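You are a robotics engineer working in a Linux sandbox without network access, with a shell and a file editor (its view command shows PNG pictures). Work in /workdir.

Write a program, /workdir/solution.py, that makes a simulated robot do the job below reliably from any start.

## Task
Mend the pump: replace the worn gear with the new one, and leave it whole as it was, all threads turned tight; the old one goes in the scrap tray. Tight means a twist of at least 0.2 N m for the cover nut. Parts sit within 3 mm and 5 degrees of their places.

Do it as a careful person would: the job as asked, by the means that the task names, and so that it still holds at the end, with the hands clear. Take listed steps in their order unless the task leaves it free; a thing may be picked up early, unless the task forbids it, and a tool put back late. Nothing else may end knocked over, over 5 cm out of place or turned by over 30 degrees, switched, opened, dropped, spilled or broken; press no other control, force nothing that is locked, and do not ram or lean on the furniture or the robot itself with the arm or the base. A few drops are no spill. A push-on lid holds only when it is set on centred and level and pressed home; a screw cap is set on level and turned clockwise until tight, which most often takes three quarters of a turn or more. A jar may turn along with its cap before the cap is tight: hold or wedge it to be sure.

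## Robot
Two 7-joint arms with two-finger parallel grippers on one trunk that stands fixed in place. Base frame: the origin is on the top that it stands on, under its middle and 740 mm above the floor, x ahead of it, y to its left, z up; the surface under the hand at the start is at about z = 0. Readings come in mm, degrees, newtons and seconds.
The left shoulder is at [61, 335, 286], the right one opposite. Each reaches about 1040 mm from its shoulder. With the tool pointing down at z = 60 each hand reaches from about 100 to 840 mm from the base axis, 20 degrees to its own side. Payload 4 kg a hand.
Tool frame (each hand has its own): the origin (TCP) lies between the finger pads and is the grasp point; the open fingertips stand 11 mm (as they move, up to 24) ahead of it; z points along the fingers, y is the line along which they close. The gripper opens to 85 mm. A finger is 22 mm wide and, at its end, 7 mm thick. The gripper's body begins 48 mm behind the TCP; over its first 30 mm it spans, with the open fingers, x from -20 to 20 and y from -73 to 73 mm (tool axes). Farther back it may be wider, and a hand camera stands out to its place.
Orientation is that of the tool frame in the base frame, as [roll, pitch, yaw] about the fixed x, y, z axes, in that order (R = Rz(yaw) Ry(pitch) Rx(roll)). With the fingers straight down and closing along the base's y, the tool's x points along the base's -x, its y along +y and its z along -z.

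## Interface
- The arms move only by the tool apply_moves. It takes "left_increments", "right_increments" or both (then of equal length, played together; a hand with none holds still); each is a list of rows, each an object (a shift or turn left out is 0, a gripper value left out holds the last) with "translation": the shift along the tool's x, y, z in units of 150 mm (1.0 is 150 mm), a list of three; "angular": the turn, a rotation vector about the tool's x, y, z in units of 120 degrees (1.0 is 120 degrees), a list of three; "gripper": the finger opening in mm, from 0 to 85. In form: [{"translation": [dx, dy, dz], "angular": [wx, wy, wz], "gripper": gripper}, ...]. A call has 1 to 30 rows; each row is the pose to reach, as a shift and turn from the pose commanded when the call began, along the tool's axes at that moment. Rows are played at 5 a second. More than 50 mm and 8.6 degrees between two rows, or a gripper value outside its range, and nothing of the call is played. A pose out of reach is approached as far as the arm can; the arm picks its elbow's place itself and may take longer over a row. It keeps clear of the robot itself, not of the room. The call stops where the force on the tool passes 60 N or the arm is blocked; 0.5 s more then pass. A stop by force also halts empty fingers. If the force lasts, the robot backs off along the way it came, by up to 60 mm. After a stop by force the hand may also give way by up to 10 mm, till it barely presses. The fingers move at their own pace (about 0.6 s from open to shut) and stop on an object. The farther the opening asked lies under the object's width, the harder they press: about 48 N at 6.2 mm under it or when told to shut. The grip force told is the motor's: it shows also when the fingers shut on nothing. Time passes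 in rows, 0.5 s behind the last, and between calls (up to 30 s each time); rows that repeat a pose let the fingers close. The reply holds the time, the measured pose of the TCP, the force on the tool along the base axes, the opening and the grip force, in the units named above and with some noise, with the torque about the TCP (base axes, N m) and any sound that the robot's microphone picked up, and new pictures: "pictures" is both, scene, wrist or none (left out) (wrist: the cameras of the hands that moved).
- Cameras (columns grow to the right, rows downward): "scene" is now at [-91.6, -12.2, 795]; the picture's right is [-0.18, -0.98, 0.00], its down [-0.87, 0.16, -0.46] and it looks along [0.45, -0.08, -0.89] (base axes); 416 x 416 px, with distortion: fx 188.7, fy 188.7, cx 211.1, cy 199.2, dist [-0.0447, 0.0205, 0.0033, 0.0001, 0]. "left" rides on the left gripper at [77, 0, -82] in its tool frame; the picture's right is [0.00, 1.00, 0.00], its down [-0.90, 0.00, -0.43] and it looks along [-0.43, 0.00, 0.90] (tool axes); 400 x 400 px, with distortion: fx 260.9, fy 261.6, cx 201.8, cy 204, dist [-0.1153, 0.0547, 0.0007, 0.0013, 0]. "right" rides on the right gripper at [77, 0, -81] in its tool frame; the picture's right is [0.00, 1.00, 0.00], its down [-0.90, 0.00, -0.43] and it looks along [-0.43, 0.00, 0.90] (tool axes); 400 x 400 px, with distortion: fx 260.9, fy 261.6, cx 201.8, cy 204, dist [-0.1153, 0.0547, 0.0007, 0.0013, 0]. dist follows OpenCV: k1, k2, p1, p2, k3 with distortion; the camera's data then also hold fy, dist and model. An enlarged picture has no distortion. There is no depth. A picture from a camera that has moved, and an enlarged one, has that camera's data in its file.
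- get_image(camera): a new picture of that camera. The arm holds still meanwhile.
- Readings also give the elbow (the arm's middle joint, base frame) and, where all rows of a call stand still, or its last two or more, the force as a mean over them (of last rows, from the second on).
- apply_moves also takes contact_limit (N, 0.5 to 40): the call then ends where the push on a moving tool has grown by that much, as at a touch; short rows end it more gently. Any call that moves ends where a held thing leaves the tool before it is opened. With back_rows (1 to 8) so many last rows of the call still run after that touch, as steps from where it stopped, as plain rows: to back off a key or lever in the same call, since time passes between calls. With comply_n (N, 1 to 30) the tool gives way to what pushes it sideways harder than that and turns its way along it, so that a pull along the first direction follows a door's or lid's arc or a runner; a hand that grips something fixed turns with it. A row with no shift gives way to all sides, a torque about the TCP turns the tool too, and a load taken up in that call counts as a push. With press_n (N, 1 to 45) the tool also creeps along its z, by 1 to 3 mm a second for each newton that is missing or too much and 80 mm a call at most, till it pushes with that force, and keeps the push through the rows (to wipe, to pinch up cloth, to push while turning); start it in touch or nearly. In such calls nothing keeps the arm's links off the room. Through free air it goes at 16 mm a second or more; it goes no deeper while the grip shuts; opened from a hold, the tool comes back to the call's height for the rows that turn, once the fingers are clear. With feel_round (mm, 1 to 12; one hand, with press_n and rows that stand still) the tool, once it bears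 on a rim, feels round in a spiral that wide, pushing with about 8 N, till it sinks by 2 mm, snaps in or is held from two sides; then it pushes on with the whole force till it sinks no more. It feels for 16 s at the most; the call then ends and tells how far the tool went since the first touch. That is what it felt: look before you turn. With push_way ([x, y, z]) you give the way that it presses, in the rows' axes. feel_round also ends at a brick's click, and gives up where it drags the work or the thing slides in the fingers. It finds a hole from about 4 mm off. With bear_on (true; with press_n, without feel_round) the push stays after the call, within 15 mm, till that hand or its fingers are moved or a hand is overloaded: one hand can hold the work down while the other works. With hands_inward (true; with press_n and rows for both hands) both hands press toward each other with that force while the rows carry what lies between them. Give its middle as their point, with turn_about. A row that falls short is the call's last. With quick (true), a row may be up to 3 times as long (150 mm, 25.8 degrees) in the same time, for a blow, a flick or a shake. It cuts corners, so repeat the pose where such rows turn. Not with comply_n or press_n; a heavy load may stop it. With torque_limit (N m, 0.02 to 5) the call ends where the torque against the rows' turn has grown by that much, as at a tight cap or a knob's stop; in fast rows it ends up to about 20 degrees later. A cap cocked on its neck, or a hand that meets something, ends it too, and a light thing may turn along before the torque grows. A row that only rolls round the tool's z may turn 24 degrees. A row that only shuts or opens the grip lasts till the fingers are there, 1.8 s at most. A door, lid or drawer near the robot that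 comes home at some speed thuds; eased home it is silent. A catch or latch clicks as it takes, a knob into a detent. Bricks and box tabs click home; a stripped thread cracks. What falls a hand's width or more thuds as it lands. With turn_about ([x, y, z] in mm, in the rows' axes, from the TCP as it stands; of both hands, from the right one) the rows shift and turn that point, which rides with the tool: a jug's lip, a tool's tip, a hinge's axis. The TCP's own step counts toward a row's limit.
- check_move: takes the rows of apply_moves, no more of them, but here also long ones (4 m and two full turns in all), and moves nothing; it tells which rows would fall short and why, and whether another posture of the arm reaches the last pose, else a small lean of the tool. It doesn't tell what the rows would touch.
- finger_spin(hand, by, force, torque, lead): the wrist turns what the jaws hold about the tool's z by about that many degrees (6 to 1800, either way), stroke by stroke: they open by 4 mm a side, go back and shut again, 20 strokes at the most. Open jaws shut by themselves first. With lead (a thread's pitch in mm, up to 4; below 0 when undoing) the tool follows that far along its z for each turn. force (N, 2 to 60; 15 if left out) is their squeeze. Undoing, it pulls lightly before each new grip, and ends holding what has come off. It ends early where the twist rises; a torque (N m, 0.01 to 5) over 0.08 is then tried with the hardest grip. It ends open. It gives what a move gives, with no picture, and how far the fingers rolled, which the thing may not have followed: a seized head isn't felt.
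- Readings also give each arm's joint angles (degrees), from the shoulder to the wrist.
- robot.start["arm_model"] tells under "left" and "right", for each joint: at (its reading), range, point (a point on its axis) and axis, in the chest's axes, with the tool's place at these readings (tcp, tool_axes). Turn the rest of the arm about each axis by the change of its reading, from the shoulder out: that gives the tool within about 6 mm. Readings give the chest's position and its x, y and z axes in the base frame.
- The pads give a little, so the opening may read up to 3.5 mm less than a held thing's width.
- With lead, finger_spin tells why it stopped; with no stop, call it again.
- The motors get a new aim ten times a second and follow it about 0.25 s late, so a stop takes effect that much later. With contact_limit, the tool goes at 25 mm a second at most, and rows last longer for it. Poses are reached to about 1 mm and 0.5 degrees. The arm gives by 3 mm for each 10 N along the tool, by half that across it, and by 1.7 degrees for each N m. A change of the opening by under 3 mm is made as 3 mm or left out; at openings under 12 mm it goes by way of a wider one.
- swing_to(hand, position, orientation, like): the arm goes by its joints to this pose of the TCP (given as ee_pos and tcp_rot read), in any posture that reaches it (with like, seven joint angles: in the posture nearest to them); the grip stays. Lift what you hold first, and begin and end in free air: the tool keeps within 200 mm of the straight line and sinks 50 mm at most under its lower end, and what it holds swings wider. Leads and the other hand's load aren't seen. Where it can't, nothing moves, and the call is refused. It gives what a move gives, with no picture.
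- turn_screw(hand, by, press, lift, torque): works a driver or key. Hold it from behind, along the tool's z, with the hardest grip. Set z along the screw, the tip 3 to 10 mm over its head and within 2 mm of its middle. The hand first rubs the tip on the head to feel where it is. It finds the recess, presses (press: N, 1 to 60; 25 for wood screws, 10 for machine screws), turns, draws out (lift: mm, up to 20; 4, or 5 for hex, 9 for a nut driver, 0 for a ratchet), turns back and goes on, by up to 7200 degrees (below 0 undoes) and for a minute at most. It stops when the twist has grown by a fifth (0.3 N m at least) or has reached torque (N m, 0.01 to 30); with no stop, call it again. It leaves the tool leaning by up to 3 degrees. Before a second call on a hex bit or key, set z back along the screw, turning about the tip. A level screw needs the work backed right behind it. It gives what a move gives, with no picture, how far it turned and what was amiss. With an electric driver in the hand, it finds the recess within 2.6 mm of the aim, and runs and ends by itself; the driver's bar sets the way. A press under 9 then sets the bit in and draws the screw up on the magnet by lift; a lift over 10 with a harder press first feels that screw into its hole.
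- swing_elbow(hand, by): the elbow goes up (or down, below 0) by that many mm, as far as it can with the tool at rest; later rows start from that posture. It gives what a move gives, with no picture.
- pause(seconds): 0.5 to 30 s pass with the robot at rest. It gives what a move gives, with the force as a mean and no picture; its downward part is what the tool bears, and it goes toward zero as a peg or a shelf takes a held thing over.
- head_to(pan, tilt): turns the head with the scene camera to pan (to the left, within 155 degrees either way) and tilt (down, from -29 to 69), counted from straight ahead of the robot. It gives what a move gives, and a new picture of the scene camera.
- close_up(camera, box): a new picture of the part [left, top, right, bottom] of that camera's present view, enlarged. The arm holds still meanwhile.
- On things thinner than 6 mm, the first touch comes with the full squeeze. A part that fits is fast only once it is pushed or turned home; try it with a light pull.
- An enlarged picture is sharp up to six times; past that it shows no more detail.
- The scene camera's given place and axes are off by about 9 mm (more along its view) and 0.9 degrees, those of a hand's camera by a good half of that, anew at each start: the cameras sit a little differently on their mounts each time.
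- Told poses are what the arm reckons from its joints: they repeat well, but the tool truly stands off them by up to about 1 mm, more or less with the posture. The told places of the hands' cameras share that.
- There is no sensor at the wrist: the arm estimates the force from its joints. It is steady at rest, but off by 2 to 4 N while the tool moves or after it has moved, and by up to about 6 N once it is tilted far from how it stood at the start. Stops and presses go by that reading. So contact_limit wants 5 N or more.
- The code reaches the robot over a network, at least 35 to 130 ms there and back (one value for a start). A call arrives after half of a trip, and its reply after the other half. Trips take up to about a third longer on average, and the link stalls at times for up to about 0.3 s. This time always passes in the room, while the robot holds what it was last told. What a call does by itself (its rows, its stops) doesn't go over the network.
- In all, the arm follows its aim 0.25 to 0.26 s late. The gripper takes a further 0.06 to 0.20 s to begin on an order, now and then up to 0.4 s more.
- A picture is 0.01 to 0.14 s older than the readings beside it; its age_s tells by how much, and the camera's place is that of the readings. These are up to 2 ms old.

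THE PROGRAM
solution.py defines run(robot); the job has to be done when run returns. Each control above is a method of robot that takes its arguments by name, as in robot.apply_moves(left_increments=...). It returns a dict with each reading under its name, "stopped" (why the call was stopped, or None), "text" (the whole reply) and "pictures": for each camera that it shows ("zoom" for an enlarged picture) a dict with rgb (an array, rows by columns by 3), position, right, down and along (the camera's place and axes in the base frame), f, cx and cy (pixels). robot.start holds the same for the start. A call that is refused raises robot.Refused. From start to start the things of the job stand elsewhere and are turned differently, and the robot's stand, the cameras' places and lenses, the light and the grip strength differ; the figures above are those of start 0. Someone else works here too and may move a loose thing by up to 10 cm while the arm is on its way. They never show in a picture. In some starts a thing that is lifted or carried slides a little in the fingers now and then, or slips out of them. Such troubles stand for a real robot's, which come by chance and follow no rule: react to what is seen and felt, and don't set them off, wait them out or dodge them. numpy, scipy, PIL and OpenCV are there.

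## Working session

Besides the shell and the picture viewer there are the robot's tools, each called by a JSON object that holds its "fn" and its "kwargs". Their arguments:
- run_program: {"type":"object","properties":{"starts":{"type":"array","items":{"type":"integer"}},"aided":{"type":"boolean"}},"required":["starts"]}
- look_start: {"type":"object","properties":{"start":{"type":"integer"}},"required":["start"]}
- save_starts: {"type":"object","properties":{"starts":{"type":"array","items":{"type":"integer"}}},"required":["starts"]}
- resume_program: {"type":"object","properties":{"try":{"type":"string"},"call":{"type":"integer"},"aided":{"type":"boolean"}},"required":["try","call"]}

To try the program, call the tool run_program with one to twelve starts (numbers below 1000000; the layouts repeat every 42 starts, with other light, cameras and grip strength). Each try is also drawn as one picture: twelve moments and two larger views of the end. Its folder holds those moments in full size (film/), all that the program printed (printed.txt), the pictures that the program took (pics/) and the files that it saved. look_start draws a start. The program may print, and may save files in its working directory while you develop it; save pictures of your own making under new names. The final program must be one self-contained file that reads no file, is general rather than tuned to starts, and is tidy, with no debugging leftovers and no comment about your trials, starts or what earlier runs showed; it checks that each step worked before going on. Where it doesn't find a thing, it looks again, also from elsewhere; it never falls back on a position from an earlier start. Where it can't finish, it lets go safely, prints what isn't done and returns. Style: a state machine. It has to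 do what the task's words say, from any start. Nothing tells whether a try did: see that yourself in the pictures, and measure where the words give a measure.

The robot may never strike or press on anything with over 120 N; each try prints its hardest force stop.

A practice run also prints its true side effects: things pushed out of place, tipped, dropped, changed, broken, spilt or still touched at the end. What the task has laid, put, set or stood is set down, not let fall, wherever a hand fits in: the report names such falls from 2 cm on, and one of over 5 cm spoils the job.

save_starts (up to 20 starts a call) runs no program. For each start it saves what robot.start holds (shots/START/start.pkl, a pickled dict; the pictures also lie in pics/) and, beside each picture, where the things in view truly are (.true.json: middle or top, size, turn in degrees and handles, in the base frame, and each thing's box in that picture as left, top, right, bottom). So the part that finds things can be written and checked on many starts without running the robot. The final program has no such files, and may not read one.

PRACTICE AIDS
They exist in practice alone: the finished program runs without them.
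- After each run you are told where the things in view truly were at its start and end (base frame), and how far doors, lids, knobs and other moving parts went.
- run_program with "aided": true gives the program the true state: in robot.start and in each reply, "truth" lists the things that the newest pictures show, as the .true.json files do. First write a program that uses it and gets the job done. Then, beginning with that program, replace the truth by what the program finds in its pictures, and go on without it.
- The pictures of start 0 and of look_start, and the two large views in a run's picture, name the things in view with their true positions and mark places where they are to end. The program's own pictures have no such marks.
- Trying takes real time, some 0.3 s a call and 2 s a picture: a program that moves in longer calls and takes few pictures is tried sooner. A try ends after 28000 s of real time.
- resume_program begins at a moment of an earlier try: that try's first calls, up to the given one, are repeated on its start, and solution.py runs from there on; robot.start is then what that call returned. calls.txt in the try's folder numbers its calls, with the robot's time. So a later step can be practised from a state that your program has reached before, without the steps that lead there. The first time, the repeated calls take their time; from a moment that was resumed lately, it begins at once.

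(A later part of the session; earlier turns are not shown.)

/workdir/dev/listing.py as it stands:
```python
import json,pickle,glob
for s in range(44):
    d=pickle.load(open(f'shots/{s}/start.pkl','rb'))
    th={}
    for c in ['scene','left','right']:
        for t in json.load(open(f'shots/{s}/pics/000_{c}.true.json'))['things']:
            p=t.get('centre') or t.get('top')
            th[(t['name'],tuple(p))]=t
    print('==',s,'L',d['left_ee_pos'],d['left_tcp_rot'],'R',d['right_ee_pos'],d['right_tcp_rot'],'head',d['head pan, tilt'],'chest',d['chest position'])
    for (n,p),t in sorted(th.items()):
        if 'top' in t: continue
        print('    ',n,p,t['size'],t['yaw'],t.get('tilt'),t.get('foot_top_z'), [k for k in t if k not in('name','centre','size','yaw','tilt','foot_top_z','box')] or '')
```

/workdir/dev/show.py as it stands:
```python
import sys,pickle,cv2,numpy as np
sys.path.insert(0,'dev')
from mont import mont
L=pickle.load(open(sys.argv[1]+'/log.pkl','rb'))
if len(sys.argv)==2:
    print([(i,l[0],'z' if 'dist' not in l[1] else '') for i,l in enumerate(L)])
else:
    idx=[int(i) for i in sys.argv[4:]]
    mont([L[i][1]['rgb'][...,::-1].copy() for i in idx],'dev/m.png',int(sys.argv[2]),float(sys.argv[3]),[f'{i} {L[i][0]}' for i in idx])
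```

```bash
cd /workdir && python3 dev/listing.py 2>&1 | grep -E "^==|new|tray|holder|roller|leaflet|cover" | sed -e 's/chest.*//' | cut -c1-150 | head -120; cat shots/0/pics/000_scene.true.json | head -c 3500
```

```text
== 0 L [429.6, 440.1, 280.9] [180.0, 0.0, 180.0] R [373.4, -41.1, 348.8] [180.0, -0.1, -180.0] head [-10.2, 62.6] 
     cover nut (213.0, 44.0, 73.0) [27.0, 27.0, 27.0] -90.0 0 [60.0, 87.0] 
     cover nut (213.0, 136.0, 73.0) [27.0, 27.0, 27.0] -90.0 0 [60.0, 87.0] 
     gear holder (178.0, 420.0, 9.0) [60.0, 60.0, 17.0] -90.0 0 [0.0, 17.0] 
     leaflet (600.0, -36.0, 133.0) [420.0, 193.0, 265.0] -96.0 0 [0.0, 265.0] 
     new gear (189.0, 233.0, 22.0) [36.0, 35.0, 43.0] 177.0 0 [0.0, 43.0] 
     pump cover (213.0, 90.0, 62.0) [116.0, 52.0, 22.0] -90.0 0 [51.0, 73.0] 
     scrap tray (203.0, -250.0, 15.0) [130.0, 110.0, 30.0] -90.0 0 [0.0, 30.0] 
== 1 L [455.8, 62.0, 374.4] [180.0, 0.0, 180.0] R [477.4, -259.9, 275.3] [180.0, 0.0, 179.9] head [-10.4, 50.4] 
     cover nut (464.0, -87.0, 73.0) [27.0, 27.0, 27.0] 0.0 0 [60.0, 87.0] 
     cover nut (556.0, -87.0, 73.0) [27.0, 27.0, 27.0] 0.0 0 [60.0, 87.0] 
     gear holder (247.0, -208.0, 9.0) [60.0, 60.0, 17.0] -34.0 0 [0.0, 17.0] 
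     leaflet (532.0, 300.0, 133.0) [420.0, 193.0, 265.0] -3.0 0 [0.0, 265.0] 
     long roller (770.0, -327.0, 23.0) [26.0, 25.0, 45.0] -8.0 0 [0.0, 45.0] 
     new gear (207.0, -137.0, 16.0) [36.0, 35.0, 43.0] 61.0 123 [-15.0, 47.0] 
     pump cover (510.0, -87.0, 62.0) [116.0, 52.0, 22.0] 0.0 0 [51.0, 73.0] 
== 2 L [508.2, 482.6, 312.6] [180.0, 0.0, -180.0] R [375.4, -13.6, 341.0] [180.0, 0.0, 180.0] head [-4.7, 62.7] 
     cover nut (213.0, 44.0, 73.0) [27.0, 27.0, 27.0] -90.0 0 [60.0, 87.0] 
     cover nut (213.0, 136.0, 73.0) [27.0, 27.0, 27.0] -90.0 0 [60.0, 87.0] 
     leaflet (566.0, 207.0, 133.0) [420.0, 193.0, 265.0] -98.0 0 [0.0, 265.0] 
     new gear (281.0, 280.0, 22.0) [36.0, 35.0, 43.0] 129.0 0 [0.0, 43.0] 
     pump cover (213.0, 90.0, 62.0) [116.0, 52.0, 22.0] -90.0 0 [51.0, 73.0] 
     scrap tray (203.0, -250.0, 15.0) [130.0, 110.0, 30.0] -90.0 0 [0.0, 30.0] 
== 3 L [433.6, 328.1, 375.6] [-180.0, 0.1, -180.0] R [455.1, -68.9, 270.5] [180.0, 0.0, 179.8] head [-0.9, 68.8] 
     cover nut (213.0, 44.0, 73.0) [27.0, 27.0, 27.0] -90.0 0 [60.0, 87.0] 
     cover nut (213.0, 136.0, 73.0) [27.0, 27.0, 27.0] -90.0 0 [60.0, 87.0] 
     leaflet (574.0, 115.0, 133.0) [420.0, 193.0, 265.0] -86.0 0 [0.0, 265.0] 
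     new gear (311.0, 238.0, 22.0) [36.0, 35.0, 43.0] -165.0 0 [0.0, 43.0] 
     pump cover (213.0, 90.0, 62.0) [116.0, 52.0, 22.0] -90.0 0 [51.0, 73.0] 
     scrap tray (203.0, -250.0, 15.0) [130.0, 110.0, 30.0] -90.0 0 [0.0, 30.0] 
== 4 L [446.9, 107.3, 297.2] [180.0, 0.0, -180.0] R [426.0, -172.9, 347.0] [179.9, 0.1, 179.9] head [-10.5, 54.3] 
     cover nut (213.0, -56.0, 73.0) [27.0, 27.0, 27.0] -90.0 0 [60.0, 87.0] 
     cover nut (213.0, 36.0, 73.0) [27.0, 27.0, 27.0] -90.0 0 [60.0, 87.0] 
     gear holder (178.0, 320.0, 9.0) [60.0, 60.0, 17.0] -90.0 0 [0.0, 17.0] 
     leaflet (598.0, -112.0, 133.0) [420.0, 193.0, 265.0] -87.0 0 [0.0, 265.0] 
     new gear (267.0, 284.0, 22.0) [36.0, 35.0, 43.0] -166.0 0 [0.0, 43.0] 
     pump cover (213.0, -10.0, 62.0) [116.0, 52.0, 22.0] -90.0 0 [51.0, 73.0] 
     scrap tray (203.0, -350.0, 15.0) [130.0, 110.0, 30.0] -90.0 0 [0.0, 30.0] 
== 5 L [446.6, 108.6, 298.6] [-180.0, 0.0, 179.9] R [457.3, -294.3, 291.0] [-180.0, 0.0, 179.9] head [-27.0, 58.5] 
     cover nut (464.0, -87.0, 73.0) [27.0, 27.0, 27.0] 0.0 0 [60.0, 87.0] 
     cover nut (556.0, -87.0, 73.0) [27.0, 27.0, 27.0] 0.0 0 [60.0, 87.0] 
     gear holder (180.0, -122.0, 9.0) [60.0, 60.0, 17.0] 0.0 0 [0.0, 17.0] 
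     leaflet (463.0, 214.0, 133.0) [420.0, 193.0, 265.0] -1.0 0 [0.0, 265.0] 
     long roller (770.0, -327.0, 23.0) [26.0, 25.0, 45.0] -8.0 0 [0.0, 45.0] 
     new gear (96.0, -200.0, 22.0) [36.0, 35.0, 43.0] -29.0 0 [0.0, 43.0] 
     pump cover (510.0, -87.0, 62.0) [116.0, 52.0, 22.0] 0.0 0 [51.0, 73.0] 
== 6 L [450.9, 434.9, 362.5] [-179.9, -0.1, 180.0] R [373.7, -42.0, 321.9] [-180.0, 0.0, 180.0] head [-2.8, 68.8] 
     cover nut (213.0, 44.0, 73.0) [27.0, 27.0, 27.0] -90.0 0 [60.0, 87.0] 
     cover nut (213.0, 136.0, 73.0) [27.0, 27.0, 27.0] -90.0 0 [60.0, 87.0] 
     gear holder (178.0, 420.0, 9.0) [60.0, 60.0, 17.0] -90.0 0 [0.0, 17.0] 
     leaflet (537.0, 145.0, 133.0) [420.0, 193.0, 265.0] -92.0 0 [0.0, 265.0] 
     new gear (325.0, 248.0, 22.0) [36.0, 35.0, 43.0] 121.0 0 [0.0, 43.0] 
     pump cover (213.0, 90.0, 62.0) [116.0, 52.0, 22.0] -90.0 0 [51.0, 73.0] 
     scrap tray (203.0, -250.0, 15.0) [130.0, 110.0, 30.0] -90.0 0 [0.0, 30.0] 
== 7 L [538.6, 72.2, 315.1] [180.0, 0.0, 180.0] R [455.1, -296.9, 349.1] [180.0, 0.0, -180.0] head [-12.6, 54.0] 
     cover nut (464.0, -87.0, 73.0) [27.0, 27.0, 27.0] 0.0 0 [60.0, 87.0] 
     cover nut (556.0, -87.0, 73.0) [27.0, 27.0, 27.0] 0.0 0 [60.0, 87.0] 
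     leaflet (587.0, 197.0, 133.0) [420.0, 193.0, 265.0] -10.0 0 [0.0, 265.0] 
     new gear (248.0, -206.0, 22.0) [36.0, 35.0, 43.0] -67.0 0 [0.0, 43.0] 
     pump cover (510.0, -87.0, 62.0) [116.0, 52.0, 22.0] 0.0 0 [51.0, 73.0] 
== 8 L [442.4, 316.0, 349.2] [-180.0, 0.0, 180.0] R [452.9, -80.2, 299.2] [-180.0, 0.0, 179.9] head [3.7, 68.8] 
     cover nut (213.0, 44.0, 73.0) [27.0, 27.0, 27.0] -90.0 0 [60.0, 87.0] 
     cover nut (213.0, 136.0, 73.0) [27.0, 27.0, 27.0] -90.0 0 [60.0, 87.0] 
     gear holder (178.0, 420.0, 9.0) [60.0, 60.0, 17.0] -90.0 0 [0.0, 17.0] 
     leaflet (571.0, 193.0, 133.0) [420.0, 193.0, 265.0] -92.0 0 [0.0, 265.0] 
     new gear (176.0, 221.0, 22.0) [36.0, 35.0, 43.0] 30.0 0 [0.0, 43.0] 
     pump cover (213.0, 90.0, 62.0) [116.0, 52.0, 22.0] -90.0 0 [51.0, 73.0] 
     scrap tray (203.0, -250.0, 15.0) [130.0, 110.0, 30.0] -90.0 0 [0.0, 30.0] 
== 9 L [452.7, 81.2, 374.4] [180.0, 0.0, 180.0] R [500.3, -366.2, 285.6] [-179.9, 0.1, 179.9] head [-26.2, 51.7] 
     cover nut (464.0, -87.0, 73.0) [27.0, 27.0, 27.0] 0.0 0 [60.0, 87.0] 
     cover nut (556.0, -87.0, 73.0) [27.0, 27.0, 27.0] 0.0 0 [60.0, 87.0] 
     leaflet (528.0, 173.0, 133.0) [420.0, 193.0, 265.0] -8.0 0 [0.0, 265.0] 
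     long roller (770.0, -327.0, 23.0) [26.0, 25.0, 45.0] -8.0 0 [0.0, 45.0] 
     new gear (338.0, -258.0, 22.0) [36.0, 35.0, 43.0] 179.0 0 [0.0, 43.0] 
     pump cover (510.0, -87.0, 62.0) [116.0, 52.0, 22.0] 0.0 0 [51.0, 73.0] 
== 10 L [457.1, -49.5, 377.8] [-180.0, 0.0, 179.9] R [456.4, -597.8, 269.0] [-179.9, -0.1, -179.9] head [-11.4, 65.0] 
     cover nut (213.0, -156.0, 73.0) [27.0, 27.0, 27.0] -90.0 0 [60.0, 87.0] 
     cover nut (213.0, -64.0, 73.0) [27.0, 27.0, 27.0] -90.0 0 [60.0, 87.0] 
     leaflet (587.0, 7.0, 133.0) [420.0, 193.0, 265.0] -88.0 0 [0.0, 265.0] 
     new gear (82.0, 230.0, 22.0) [36.0, 35.0, 43.0] -52.0 0 [0.0, 43.0] 
     pump cover (213.0, -110.0, 62.0) [116.0, 52.0, 22.0] -90.0 0 [51.0, 73.0] 
     scrap tray (203.0, -450.0, 15.0) [130.0, 110.0, 30.0] -90.0 0 [0.0, 30.0] 
== 11 L [404.7, 218.5, 341.4] [-180.0, 0.0, 179.9] R [504.0, -202.9, 275.4] [180.0, 0.0, 179.9] head [0.6, 68.8] 
     cover nut (213.0, -56.0, 73.0) [27.0, 27.0, 27.0] -90.0 0 [60.0, 87.0] 
     cover nut (213.0, 36.0, 73.0) [27.0, 27.0, 27.0] -90.0 0 [60.0, 87.0] 
     gear holder (178.0, 320.0, 9.0) [60.0, 60.0, 17.0] -90.0 0 [0.0, 17.0] 
     leaflet (600.0, -4.0, 133.0) [420.0, 193.0, 265.0] -91.0 0 [0.0, 265.0] 
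     new gear (193.0, 404.0, 22.0) [36.0, 35.0, 43.0] -118.0 0 [0.0, 43.0] 
     pump cover (213.0, -10.0, 62.0) [116.0, 52.0, 22.0] -90.0 0 [51.0, 73.0] 
     scrap tray (203.0, -350.0, 15.0) [130.0, 110.0, 30.0] -90.0 0 [0.0, 30.0] 
== 12 L [483.0, 492.8, 342.9] [179.9, 0.2, 180.0] R [375.6, 23.2, 270.9] [180.0, 0.0, 179.9] head [-2.1, 68.4] 
     cover nut (263.0, 94.0, 73.0) [27.0, 27.0, 27.0] -90.0 0 [60.0, 87.0] 
     cover nut (263.0, 186.0, 73.0) [27.0, 27.0, 27.0] -90.0 0 [60.0, 87.0] 
     gear holder (228.0, 470.0, 9.0) [60.0, 60.0, 17.0] -90.0 0 [0.0, 17.0] 
     leaflet (533.0, 181.0, 133.0) [420.0, 193.0, 265.0] -107.0 0 [0.0, 265.0] 
     new gear (115.0, 159.0, 22.0) [36.0, 35.0, 43.0] 58.0 0 [0.0, 43.0] 
     pump cover (263.0, 140.0, 62.0) [116.0, 52.0, 22.0] -90.0 0 [51.0, 73.0] 
     scrap tray (253.0, -200.0, 15.0) [130.0, 110.0, 30.0] -90.0 0 [0.0, 30.0] 
== 13 L [459.5, 11.8, 378.3] [-179.9, 0.0, 180.0] R [494.1, -501.0, 311.3] [180.0, -0.1, 179.9] head [-13.0, 68.8] 
     cover nut (213.0, -106.0, 73.0) [27.0, 27.0, 27.0] -90.0 0 [60.0, 87.0] 
     cover nut (213.0, -14.0, 73.0) [27.0, 27.0, 27.0] -90.0 0 [60.0, 87.0] 
     leaflet (557.0, -184.0, 133.0) [420.0, 193.0, 265.0] -71.0 0 [0.0, 265.0] 
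     new gear (212.0, 148.0, 22.0) [36.0, 35.0, 43.0] -104.0 0 [0.0, 43.0] 
     pump cover (213.0, -60.0, 62.0) [116.0, 52.0, 22.0] -90.0 0 [51.0, 73.0] 
     scrap tray (203.0, -400.0, 15.0) [130.0, 110.0, 30.0] -90.0 0 [0.0, 30.0] 
== 14 L [491.8, 388.9, 309.0] [-180.0, 0.0, 179.9] R [375.4, -24.2, 348.0] [-180.0, 0.0, 180.0] head [3.7, 64.6] 
     cover nut (263.0, 44.0, 73.0) [27.0, 27.0, 27.0] -90.0 0 [60.0, 87.0] 
     cover nut (263.0, 136.0, 73.0) [27.0, 27.0, 27.0] -90.0 0 [60.0, 87.0] 
     gear holder (228.0, 420.0, 9.0) [60.0, 60.0, 17.0] -90.0 0 [0.0, 17.0] 
     leaflet (559.0, 190.0, 133.0) [420.0, 193.0, 265.0] -101.0 0 [0.0, 265.0] 
     new gear (244.0, 324.0, 22.0) [36.0, 35.0, 43.0] 156.0 0 [0.0, 43.0] 
     pump cover (263.0, 90.0, 62.0) [116.0, 52.0, 22.0] -90.0 0 [51.0, 73.0] 
     scrap tray (253.0, -250.0, 15.0) [130.0, 110.0, 30.0] -90.0 0 [0.0, 30.0] 
== 15 L [369.2, 529.7, 328.7] [180.0, 0.0, 180.0] R [376.6, -6.1, 276.2] [180.0, 0.1, -179.9] head [8.0, 63.3] 
     cover nut (263.0, 94.0, 73.0) [27.0, 27.0, 27.0] -90.0 0 [60.0, 87.0] 
     cover nut (263.0, 186.0, 73.0) [27.0, 27.0, 27.0] -90.0 0 [60.0, 87.0] 
     gear holder (228.0, 470.0, 9.0) [60.0, 60.0, 17.0] -90.0 0 [0.0, 17.0] 
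     leaflet (617.0, 140.0, 133.0) [420.0, 193.0, 265.0] -82.0 0 [0.0, 265.0] 
     long roller (23.0, -120.0, 23.0) [26.0, 25.0, 45.0] -98.0 0 [0.0, 45.0] 
     new gear (185.0, 362.0, 22.0) [36.0, 35.0, 43.0] 163.0 0 [0.0, 43.0] 
{"time_s": 0.0, "things": [{"name": "new gear", "centre": [189.0, 233.0, 22.0], "size": [36.0, 35.0, 43.0], "yaw": 177.0, "tilt": 0, "foot_top_z": [0.0, 43.0], "box": [138, 230, 146, 238]}, {"name": "pump cover", "centre": [213.0, 90.0, 62.0], "size": [116.0, 52.0, 22.0], "yaw": -90.0, "tilt": 0, "foot_top_z": [51.0, 73.0], "box": [159, 213, 187, 229]}, {"name": "cover nut", "centre": [213.0, 136.0, 73.0], "size": [27.0, 27.0, 27.0], "yaw": -90.0, "tilt": 0, "foot_top_z": [60.0, 87.0], "box": [158, 217, 164, 224]}, {"name": "cover nut", "centre": [213.0, 44.0, 73.0], "size": [27.0, 27.0, 27.0], "yaw": -90.0, "tilt": 0, "foot_top_z": [60.0, 87.0], "box": [180, 214, 186, 220]}, {"name": "scrap tray", "top": [203.0, -250.0, 4.0], "size": [120.0, 100.0], "yaw": -90.0}, {"name": "leaflet", "centre": [600.0, -36.0, 133.0], "size": [420.0, 193.0, 265.0], "yaw": -96.0, "tilt": 0, "foot_top_z": [0.0, 265.0], "box": [140, 106, 236, 171]}, {"name": "gear holder", "centre": [178.0, 420.0, 9.0], "size": [60.0, 60.0, 17.0], "yaw": -90.0, "tilt": 0, "foot_top_z": [0.0, 17.0], "box": [94, 237, 107, 246]}, {"name": "scrap tray", "centre": [203.0, -250.0, 15.0], "size": [130.0, 110.0, 30.0], "yaw": -90.0, "tilt": 0, "foot_top_z": [0.0, 30.0], "box": [233, 202, 266, 229]}]}
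```

```bash
cd /workdir && python3 dev/mont.py dev/m.png 4 1.0 shots/{0,1,2,3,5,10,26,41}/pics/000_scene.png && cat dev/mont.py
```

```text
import sys,cv2,numpy as np
def mont(files,out,cols=3,scale=1.0,labels=None):
    ims=[]
    for i,f in enumerate(files):
        im=cv2.imread(f) if isinstance(f,str) else f
        ims.append(im)
    h=max(i.shape[0] for i in ims); w=max(i.shape[1] for i in ims)
    rows=(len(ims)+cols-1)//cols
    W=int(w*scale);H=int(h*scale)
    M=np.zeros((rows*H,cols*W,3),np.uint8)
    for k,im in enumerate(ims):
        im=cv2.resize(im,None,fx=scale,fy=scale,interpolation=cv2.INTER_CUBIC if scale>1 else cv2.INTER_AREA)[:H,:W]
        if labels: cv2.putText(im,str(labels[k]),(4,16),0,0.5,(0,255,255),1)
        r,c=divmod(k,cols); M[r*H:r*H+im.shape[0],c*W:c*W+im.shape[1]]=im
    cv2.imwrite(out,M)
if __name__=='__main__':
    out=sys.argv[1];cols=int(sys.argv[2]);sc=float(sys.argv[3]);fs=sys.argv[4:]
    mont(fs,out,cols,sc,[f.replace('/pics','').replace('.png','')[-28:] for f in fs])
```

View /workdir/dev/m.png

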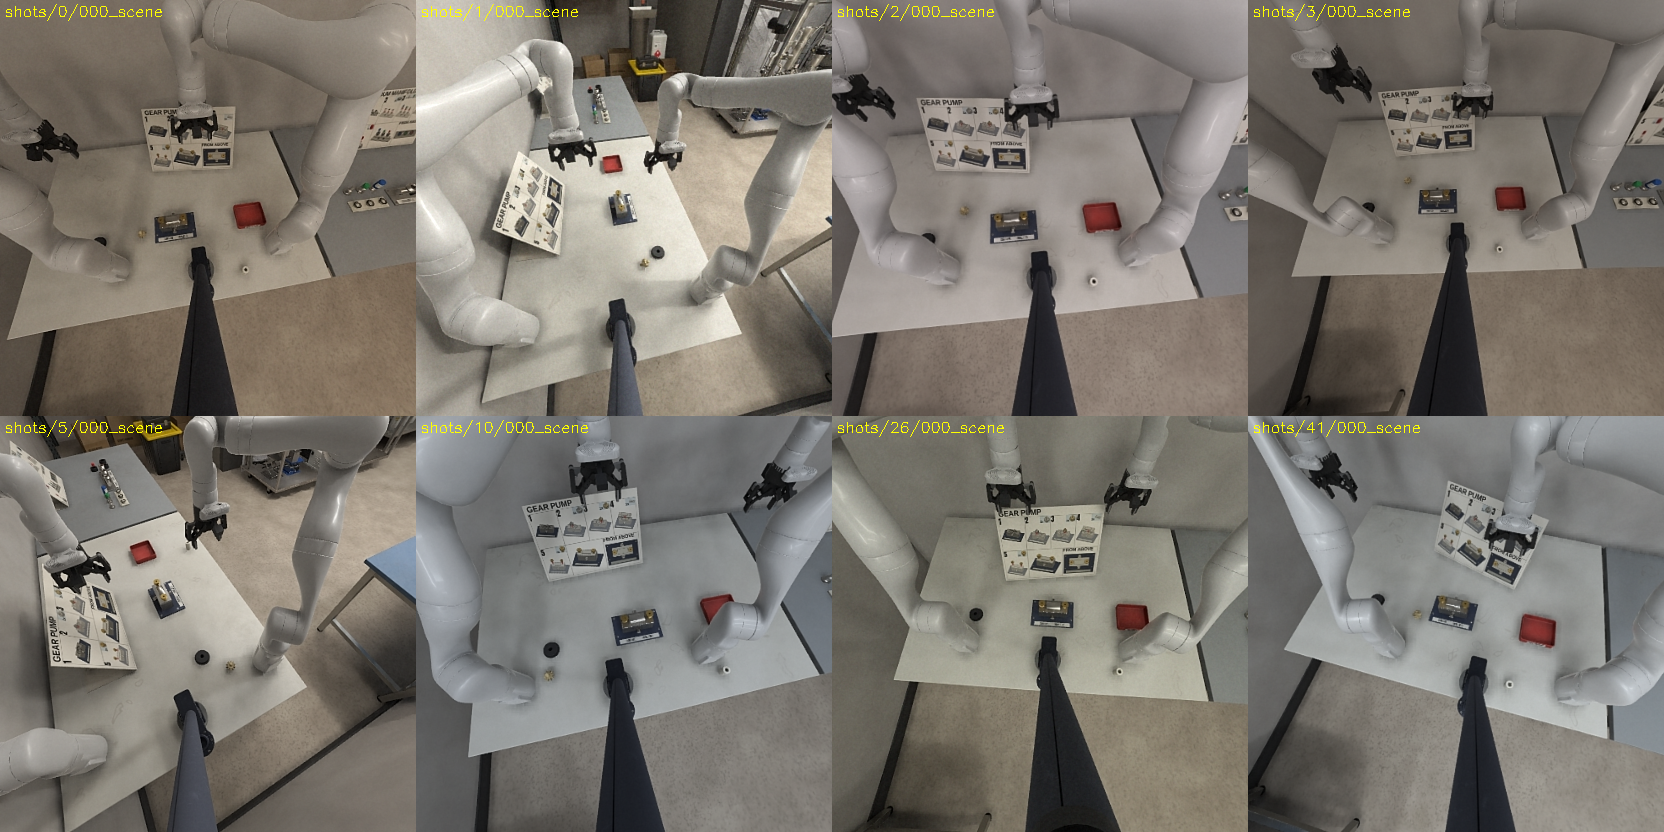

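```bash
cd /workdir && ls runs/005_start0/pics | head -30; python3 dev/show.py runs/013_start0; python3 dev/show.py runs/012_start0; python3 dev/show.py runs/013_start0 5 0.8 0 1 4 8 9 11 16 17 18 19 20 22 26 27 31; cat solution.py | tail -120
```

```text
000_left.json
000_left.png
000_right.json
000_right.png
000_scene.json
000_scene.png
002_scene.json
002_scene.png
003_zoom.json
003_zoom.png
004_zoom.json
004_zoom.png
005_zoom.json
005_zoom.png
006_zoom.json
006_zoom.png
007_zoom.json
007_zoom.png
008_zoom.json
008_zoom.png
009_zoom.json
009_zoom.png
[(0, 'cal', ''), (1, 'cal', 'z'), (2, 'cal', ''), (3, 'cal', 'z'), (4, 'cal', ''), (5, 'cal', 'z'), (6, 'cal', ''), (7, 'cal', 'z'), (8, 'worn held0', ''), (9, 'worn held0', 'z'), (10, 'worn held', ''), (11, 'worn held', 'z'), (12, 'pocket', 'z'), (13, 'side', ''), (14, 'side', 'z'), (15, 'stud', 'z'), (16, 'tray', ''), (17, 'gear', ''), (18, 'gear', 'z'), (19, 'new held', ''), (20, 'new held', 'z'), (21, 'new over', ''), (22, 'new over', 'z'), (23, 'new in', ''), (24, 'new in', 'z'), (25, 'cover table', ''), (26, 'cover table', 'z'), (27, 'cover over', ''), (28, 'nut table', ''), (29, 'nut table', 'z'), (30, 'nut over', ''), (31, 'nut over', 'z')]
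[(0, 'pump', ''), (1, 'pump', 'z'), (2, 'held nut', ''), (3, 'held nut', 'z'), (4, 'held nut', ''), (5, 'held nut', 'z'), (6, 'cover', ''), (7, 'cover', 'z'), (8, 'held cover0', ''), (9, 'held cover', ''), (10, 'open', ''), (11, 'open', 'z'), (12, 'open2', ''), (13, 'open2', 'z')]
import cv2, time, pickle
def project(pic, P):
    P=np.atleast_2d(P)-pic['position']
    x=P@pic['right']/(P@pic['along']); y=P@pic['down']/(P@pic['along'])
    d=pic.get('dist')
    if d is not None and len(d):
        k1,k2,p1,p2,k3=d; r2=x*x+y*y; g=1+k1*r2+k2*r2*r2+k3*r2**3
        x,y=x*g+2*p1*x*y+p2*(r2+2*x*x), y*g+p1*(r2+2*y*y)+2*p2*x*y
    return np.stack([pic['f']*x+pic['cx'], pic.get('fy',pic['f'])*y+pic['cy']],-1)
CAM=np.array([77,0,-82.]); CAL=np.array([-0.43,0,0.903])
def look_pose(P,heading,pitch,dist):
    R=tool_axes(heading,pitch)
    return np.array(P,float)-R@CAL*dist-R@CAM, R
class Rig:
    def __init__(s, robot):
        s.r=robot; s.last=robot.start; s.log=[]
        if 'left_ee_pos' not in s.last: s.call('pause',seconds=0.5)
    def call(s,name,**k):
        r=getattr(s.r,name)(**k)
        if 'left_ee_pos' in r: s.last=r
        if 'truth' in r: s.truth=r['truth']
        return r
    def tr(s,n): print('   T',[(t['name'],t.get('centre'),t['yaw'],t.get('tilt')) for t in s.truth if n in t['name']])
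    def save(s): pickle.dump(s.log,open('log.pkl','wb'))
class Arm:
    def __init__(s,rig,h): s.rig=rig; s.h=h; s.sign=1 if h=='right' else -1; s.base=np.array([60,-330*s.sign,0.]); s.aim=s.pose()
    def get(s,k): return s.rig.last[s.h+'_'+k]
    def pose(s): return np.array(s.get('ee_pos'),float), Rot.from_euler('xyz',s.get('tcp_rot'),degrees=True).as_matrix()
    def az(s,p): return np.degrees(np.arctan2(*(np.array(p)-s.base)[1::-1]))
    def play(s,poses,grips=None,**k):
        p0,R0=s.aim; rows=[]
        for i,(p,R) in enumerate(poses):
            row={'translation':(R0.T@(p-p0)/150).tolist(),'angular':(as_rotvec(R0.T@R)/120).tolist()}
            if grips is not None and grips[i] is not None: row['gripper']=grips[i]
            rows.append(row)
        r=s.rig.call('apply_moves',**{s.h+'_increments':rows},**k)
        s.aim=poses[-1]
        if r['stopped'] or 'out of reach' in r['text']: s.brief('!!'); s.aim=s.pose()
        return r
    def move(s,p,R=None,grip=None,step=45,free=True,**k):
        if free: s.aim=s.pose()
        p=np.array(p,float); p0,R0=s.aim
        if R is None: R=R0
        l0,h0=split(R0); l1,h1=split(R)
        j=s.sign*s.get('joint angles')[6]-wrap(s.az(p)-s.az(p0))
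        dh=wrap(j+h1-h0)-j
        n=int(max(1,np.ceil(np.linalg.norm(p-p0)/step),np.ceil(np.hypot(dh,np.linalg.norm(l1-l0))/8)))
        poses=[(p0+(p-p0)*t, rotvec(l0+(l1-l0)*t)@rot_z(h0+dh*t)@FLIP) for t in np.arange(1,n+1)/n]
        for i in range(0,n,30):
            r=s.play(poses[i:i+30],[grip]*30,**k)
        return r
    def settle(s,p,R=None,n=3):
        for _ in range(n):
            s.move(p,R); e=s.pose()[0]-p
            if np.linalg.norm(e)<0.25: break
        print('   settle',_,e.round(2))
    def grip(s,g): return s.rig.call('apply_moves',**{s.h+'_increments':[{'gripper':g}]})
    def pic(s,tag=''):
        s.view=s.rig.call('get_image',camera=s.h)['pictures'][s.h]; s.rig.log.append((tag,s.view,s.pose(),s.get('finger_gap'),s.rig.truth if hasattr(s.rig,'truth') else None)); return s.view
    def zoom(s,P,half,tag=''):
        u,v=project(s.view,np.array(P,float))[0]
        z=s.rig.call('close_up',camera=s.h,box=[int(u-half),int(v-half),int(u+half),int(v+half)])['pictures']['zoom']
        s.rig.log.append((tag,z,s.pose(),s.get('finger_gap'),s.rig.truth if hasattr(s.rig,'truth') else None)); return z
    def brief(s,tag=''):
        r=s.rig.last; p,R=s.pose(); l,hd=split(R)
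        ex=[l for l in r['text'].split('\n') if not l.startswith(('chest','head','left_','right_','left joints','right joints','truth','clock'))]
        print(tag,'t%.0f'%r['clock'],p,'hd%.1f'%hd,l[:2].round(1),'F',r.get(s.h+'_mean force',s.get('contact_force')),'T',s.get('ft_torque')[2],'gap',s.get('finger_gap'),s.get('finger_force'),'j',np.round(s.get('joint angles')).astype(int),*ex)
    def roll(s,by,rise=0,**k):
        p,R=s.aim; n=int(np.ceil(abs(by)/23.5))
        return s.play([(p-R[:,2]*rise*i/n,R@rot_z(-by*i/n)) for i in range(1,n+1)],**k)
    def shift(s,d,n=1,**k):
        p,R=s.aim
        return s.play([(p+np.array(d)*i/n,R) for i in range(1,n+1)],**k)
def find(b,n): return [t for t in b.truth if t['name']==n and 'centre' in t]
def run(robot):
    b=Rig(robot); b.call('pause',seconds=0.5)
    a=Arm(b,'right'); R=tool_axes(90); c=np.array([213,90.])
    w=np.array([213,74.5])
    # calibration views
    for hd,pi,d in [(90,25,260),(0,0,230),(180,0,230),(-50,10,230)]:
        a.move(*look_pose([*c,40],hd,pi,d)); a.pic('cal'); a.zoom([*c,30],110,'cal')
    a.move([*w,130],R,grip=30); a.move([*w,77],R); a.settle(np.array([*w,77]),R); a.grip(0); a.brief('worn')
    a.pic('worn held0'); a.zoom([*w,50],70,'worn held0')
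    a.move([*w,135],R,step=10); a.brief(); a.pic('worn held'); a.zoom([*w,105],70,'worn held'); a.zoom([*w,45],60,'pocket')
    # side view by other hand
    L=Arm(b,'left')
    L.move([330,300,300],tool_axes(-110,40))
    L.move(*look_pose([*w,105],-110,50,260)); L.brief('L'); L.pic('side'); L.zoom([*w,105],34,'side')
    L.zoom([213,136,65],34,'stud')
    L.move([380,380,330],tool_axes(0))
    Rt=tool_axes(20,-20)
    a.move([230,-230,140],Rt); a.move([230,-230,70],Rt); a.pic('tray'); a.move([230,-230,35],Rt,contact_limit=6); a.grip(40)
    a.move([230,-230,150],Rt); b.tr('worn')
    g=np.array([189,233.])
    a.move([*g,170],R); a.pic('gear'); a.zoom([*g,20],35,'gear')
    a.move([*g,51],R,grip=30); a.settle(np.array([*g,51]),R); a.grip(0); a.brief('new'); b.tr('new')
    a.move([*g,135],R,step=20); 
    a.pic('new held'); a.zoom([*g,105],70,'new held')
    t=find(b,'new gear')[0]; dy=wrap(-72-t['yaw'],36); print(dy)
    R2=tool_axes(90+dy)
    a.move([*w,135],R2); a.move([*w,108],R2); a.settle(np.array([*w,108]),R2); b.tr('gear')
    a.pic('new over'); a.zoom([*w,65],70,'new over')
    a.shift([0,0,-36],6,contact_limit=8); a.brief('in'); b.tr('gear')
    a.grip(30); a.move([*w,140],R2); b.tr('gear')
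    a.pic('new in'); a.zoom([*c,50],70,'new in')
    k=np.array(find(b,'pump cover')[0]['centre'][:2])
    a.move([*k,140],R,grip=50); a.pic('cover table'); a.zoom([*k,10],110,'cover table')
    a.move([*k,33.5],R); a.settle(np.array([*k,33.5]),R); a.grip(0); a.move([*k,135],R,step=20)
    a.move([*c,135],R); a.move([*c,118],R); a.settle(np.array([*c,118]),R); b.tr('cover'); a.pic('cover over')
    a.shift([0,0,-38],6,contact_limit=10); a.brief('on'); b.tr('cover')
    a.grip(50); a.move([*c,150],R); b.tr('cover')
    n=np.array(find(b,'cover nut')[0]['centre'][:2]); s=np.array([213,136.])
    a.move([*n,150],R); a.pic('nut table'); a.zoom([*n,14],35,'nut table')
    a.move([*n,39],R); a.settle(np.array([*n,39]),R); a.grip(0); a.move([*n,135],R,step=20)
    a.move([*s,135],R); a.settle(np.array([*s,125]),R); a.pic('nut over'); a.zoom([*s,90],70,'nut over'); b.tr('nut')
    a.shift([0,0,-26],6,contact_limit=6); a.brief('nut on'); b.tr('nut')
    b.save()
    for i in range(5):
        r=b.call('finger_spin',hand='right',by=1800,force=25,torque=0.45,lead=1.0); a.brief('spin'); b.tr('nut')
        if 'stopped' in r['text']: break
```

View /workdir/dev/m.png

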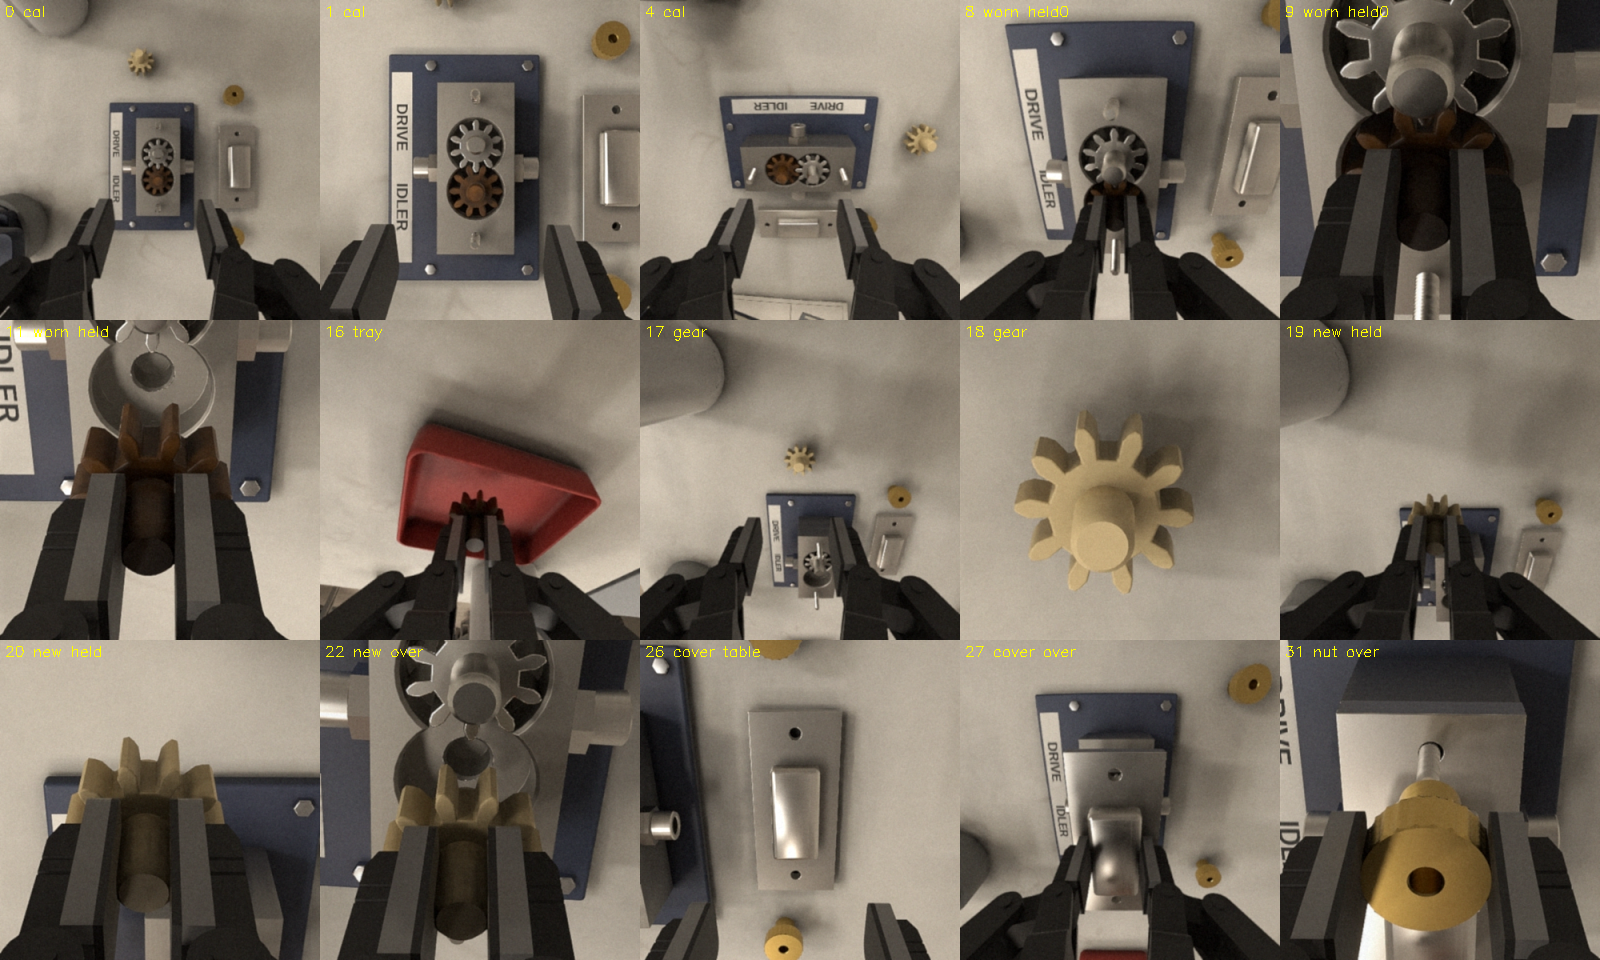

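```bash
cd /workdir && python3 dev/mont.py dev/m.png 4 0.8 runs/005_start0/pics/00{3,4,5,6,7,8,9}_zoom.png; cat runs/005_start0/pics/003_zoom.json; cat start0/pics/000_scene.json; tail -30 runs/013_start0/printed.txt | cut -c1-420
```

```text
{"position": [-91.6, -12.3, 795.0], "right": [-0.1766, -0.9843, 0.0], "down": [-0.8739, 0.1568, -0.4601], "along": [0.4529, -0.0812, -0.8878], "f": 694.1, "cx": 287.5, "cy": 442.5, "age_s": 0.028}{"position": [-91.6, -12.2, 795.0], "right": [-0.177, -0.9842, 0.0], "down": [-0.8738, 0.1571, -0.4601], "along": [0.4529, -0.0814, -0.8878], "f": 188.7, "cx": 211.1, "cy": 199.2, "fy": 188.7, "dist": [-0.0447, 0.0205, 0.0033, 0.0001, 0], "model": "radial", "age_s": 0.029} t280 [213.7  75.2 135.5] hd90.2 [ 0.  -0.1] F [-0.6, -1.1, 0.7] T -0.06 gap 12.1 47.9 j [ 44  34 -38 103  26  52  -3]
L t290 [244.  164.1 230.3] hd-110.3 [-46.8  17.7] F [1.5, 1.1, -0.1] T -0.07 gap 85.0 0.1 j [  3  14  18 134 -44  75 155]
!! t299 [ 230.  -230.3   54.4] hd20.0 [-7.1 18.7] F [-0.2, 0.0, 1.4] T -0.01 gap 12.1 47.9 j [ 12  33 -19 133  12  37 -21] stopped in row 1 (right hand): the force on the tool changed by as much as was asked; the commanded pose now lies on the row's line, as far along as the tool got
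   T [('worn gear', [231.0, -236.0, 23.0], -130.0, 43)]
   settle 2 [ 0.   0.9 -0.1]
new t309 [188.6 233.6  50.9] hd90.1 [ 0.  -0.1] F [-0.01, -0.52, -0.41] T -0.14 gap 12.1 47.8 j [ 61  56 -32  75  31  58  -8]
   T [('new gear', [189.0, 232.0, 22.0], 176.0, 1)]
4.0
   settle 2 [-0.6  0.1  0.9]
   T [('drive gear', [213.0, 105.0, 47.0], -90.0, 0), ('new gear', [213.0, 73.0, 80.0], -180.0, 1), ('worn gear', [231.0, -236.0, 23.0], -130.0, 43), ('gear holder', [178.0, 420.0, 9.0], -90.0, 0)]
in t318 [212.4  75.6  75.8] hd93.9 [ 0.4 -0.3] F [-0.9, 1.2, 5.9] T 0.01 gap 12.1 48.1 j [ 46  40 -36 107  33  43  -6]
   T [('drive gear', [213.0, 105.0, 47.0], -90.0, 0), ('new gear', [213.0, 74.0, 47.0], -180.0, 0), ('worn gear', [231.0, -236.0, 23.0], -130.0, 43), ('gear holder', [178.0, 420.0, 9.0], -90.0, 0)]
   T [('drive gear', [213.0, 105.0, 47.0], -90.0, 0), ('new gear', [213.0, 74.0, 47.0], -180.0, 0), ('worn gear', [231.0, -236.0, 23.0], -130.0, 43), ('gear holder', [178.0, 420.0, 9.0], -90.0, 0)]
   settle 2 [ 0.2 -0.1  0.5]
   settle 2 [-0.2 -0.3 -0.1]
   T [('pump cover', [213.0, 89.0, 95.0], -90.0, 1), ('cover nut', [314.0, 186.0, 14.0], 8.0, 0), ('cover nut', [315.0, -5.0, 14.0], 23.0, 0)]
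!! t337 [212.9  90.5  85. ] hd90.2 [ 0.1 -0.1] F [-1.3, -1.2, -4.0] T -0.01 gap 28.1 48.0 j [ 47  40 -35 103  31  46  -8] stopped in row 6 (right hand): the force on the tool changed by as much as was asked; the commanded pose now lies on the row's line, as far along as the tool got
on t337 [212.9  90.5  85. ] hd90.2 [ 0.1 -0.1] F [-1.3, -1.2, -4.0] T -0.01 gap 28.1 48.0 j [ 47  40 -35 103  31  46  -8] stopped in row 6 (right hand): the force on the tool changed by as much as was asked; the commanded pose now lies on the row's line, as far along as the tool got
   T [('pump cover', [214.0, 90.0, 62.0], -90.0, 0), ('cover nut', [314.0, 186.0, 14.0], 8.0, 0), ('cover nut', [315.0, -5.0, 14.0], 23.0, 0)]
   T [('pump cover', [214.0, 90.0, 62.0], -90.0, 0), ('cover nut', [314.0, 186.0, 14.0], 8.0, 0), ('cover nut', [315.0, -5.0, 14.0], 23.0, 0)]
   settle 2 [ 0.  -0.8 -1. ]
   settle 2 [ 0.6 -0.3  0.4]
   T [('cover nut', [214.0, 136.0, 100.0], 9.0, 0), ('cover nut', [315.0, -5.0, 14.0], 23.0, 0)]
!! t352 [212.7 135.8 112.6] hd90.4 [0.2 0.1] F [-1.0, -1.4, -1.0] T 0.03 gap 26.9 47.5 j [ 49  42 -37  93  29  55  -6] stopped in row 5 (right hand): the force on the tool changed by as much as was asked; the commanded pose now lies on the row's line, as far along as the tool got
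nut on t352 [212.7 135.8 112.6] hd90.4 [0.2 0.1] F [-1.0, -1.4, -1.0] T 0.03 gap 26.9 47.5 j [ 49  42 -37  93  29  55  -6] stopped in row 5 (right hand): the force on the tool changed by as much as was asked; the commanded pose now lies on the row's line, as far along as the tool got
   T [('cover nut', [213.0, 136.0, 87.0], 9.0, 0), ('cover nut', [315.0, -5.0, 14.0], 23.0, 0)]
spin t416 [212.5 135.9 110.7] hd-120.1 [-0.1 -0.3] F [-0.8, -0.84, 0.1] T 0.2 gap 40.2 0.1 j [  92   39   32   95  -24   53 -171] fingers rolled: 930.0 strokes: 6
   T [('cover nut', [213.0, 136.0, 77.0], 173.0, 0), ('cover nut', [315.0, -5.0, 14.0], 23.0, 0)]
spin t458 [212.8 135.1 113.7] hd34.7 [ 0.7 -0.1] F [-1.48, -0.21, 1.33] T -0.02 gap 0.0 38.8 j [ 65  36 -10  94   7  49 -43] fingers rolled: 244.0 strokes: 3 stopped: the grip shut on nothing
   T [('cover nut', [213.0, 136.0, 76.0], -87.0, 0), ('cover nut', [315.0, -5.0, 14.0], 23.0, 0)]
```

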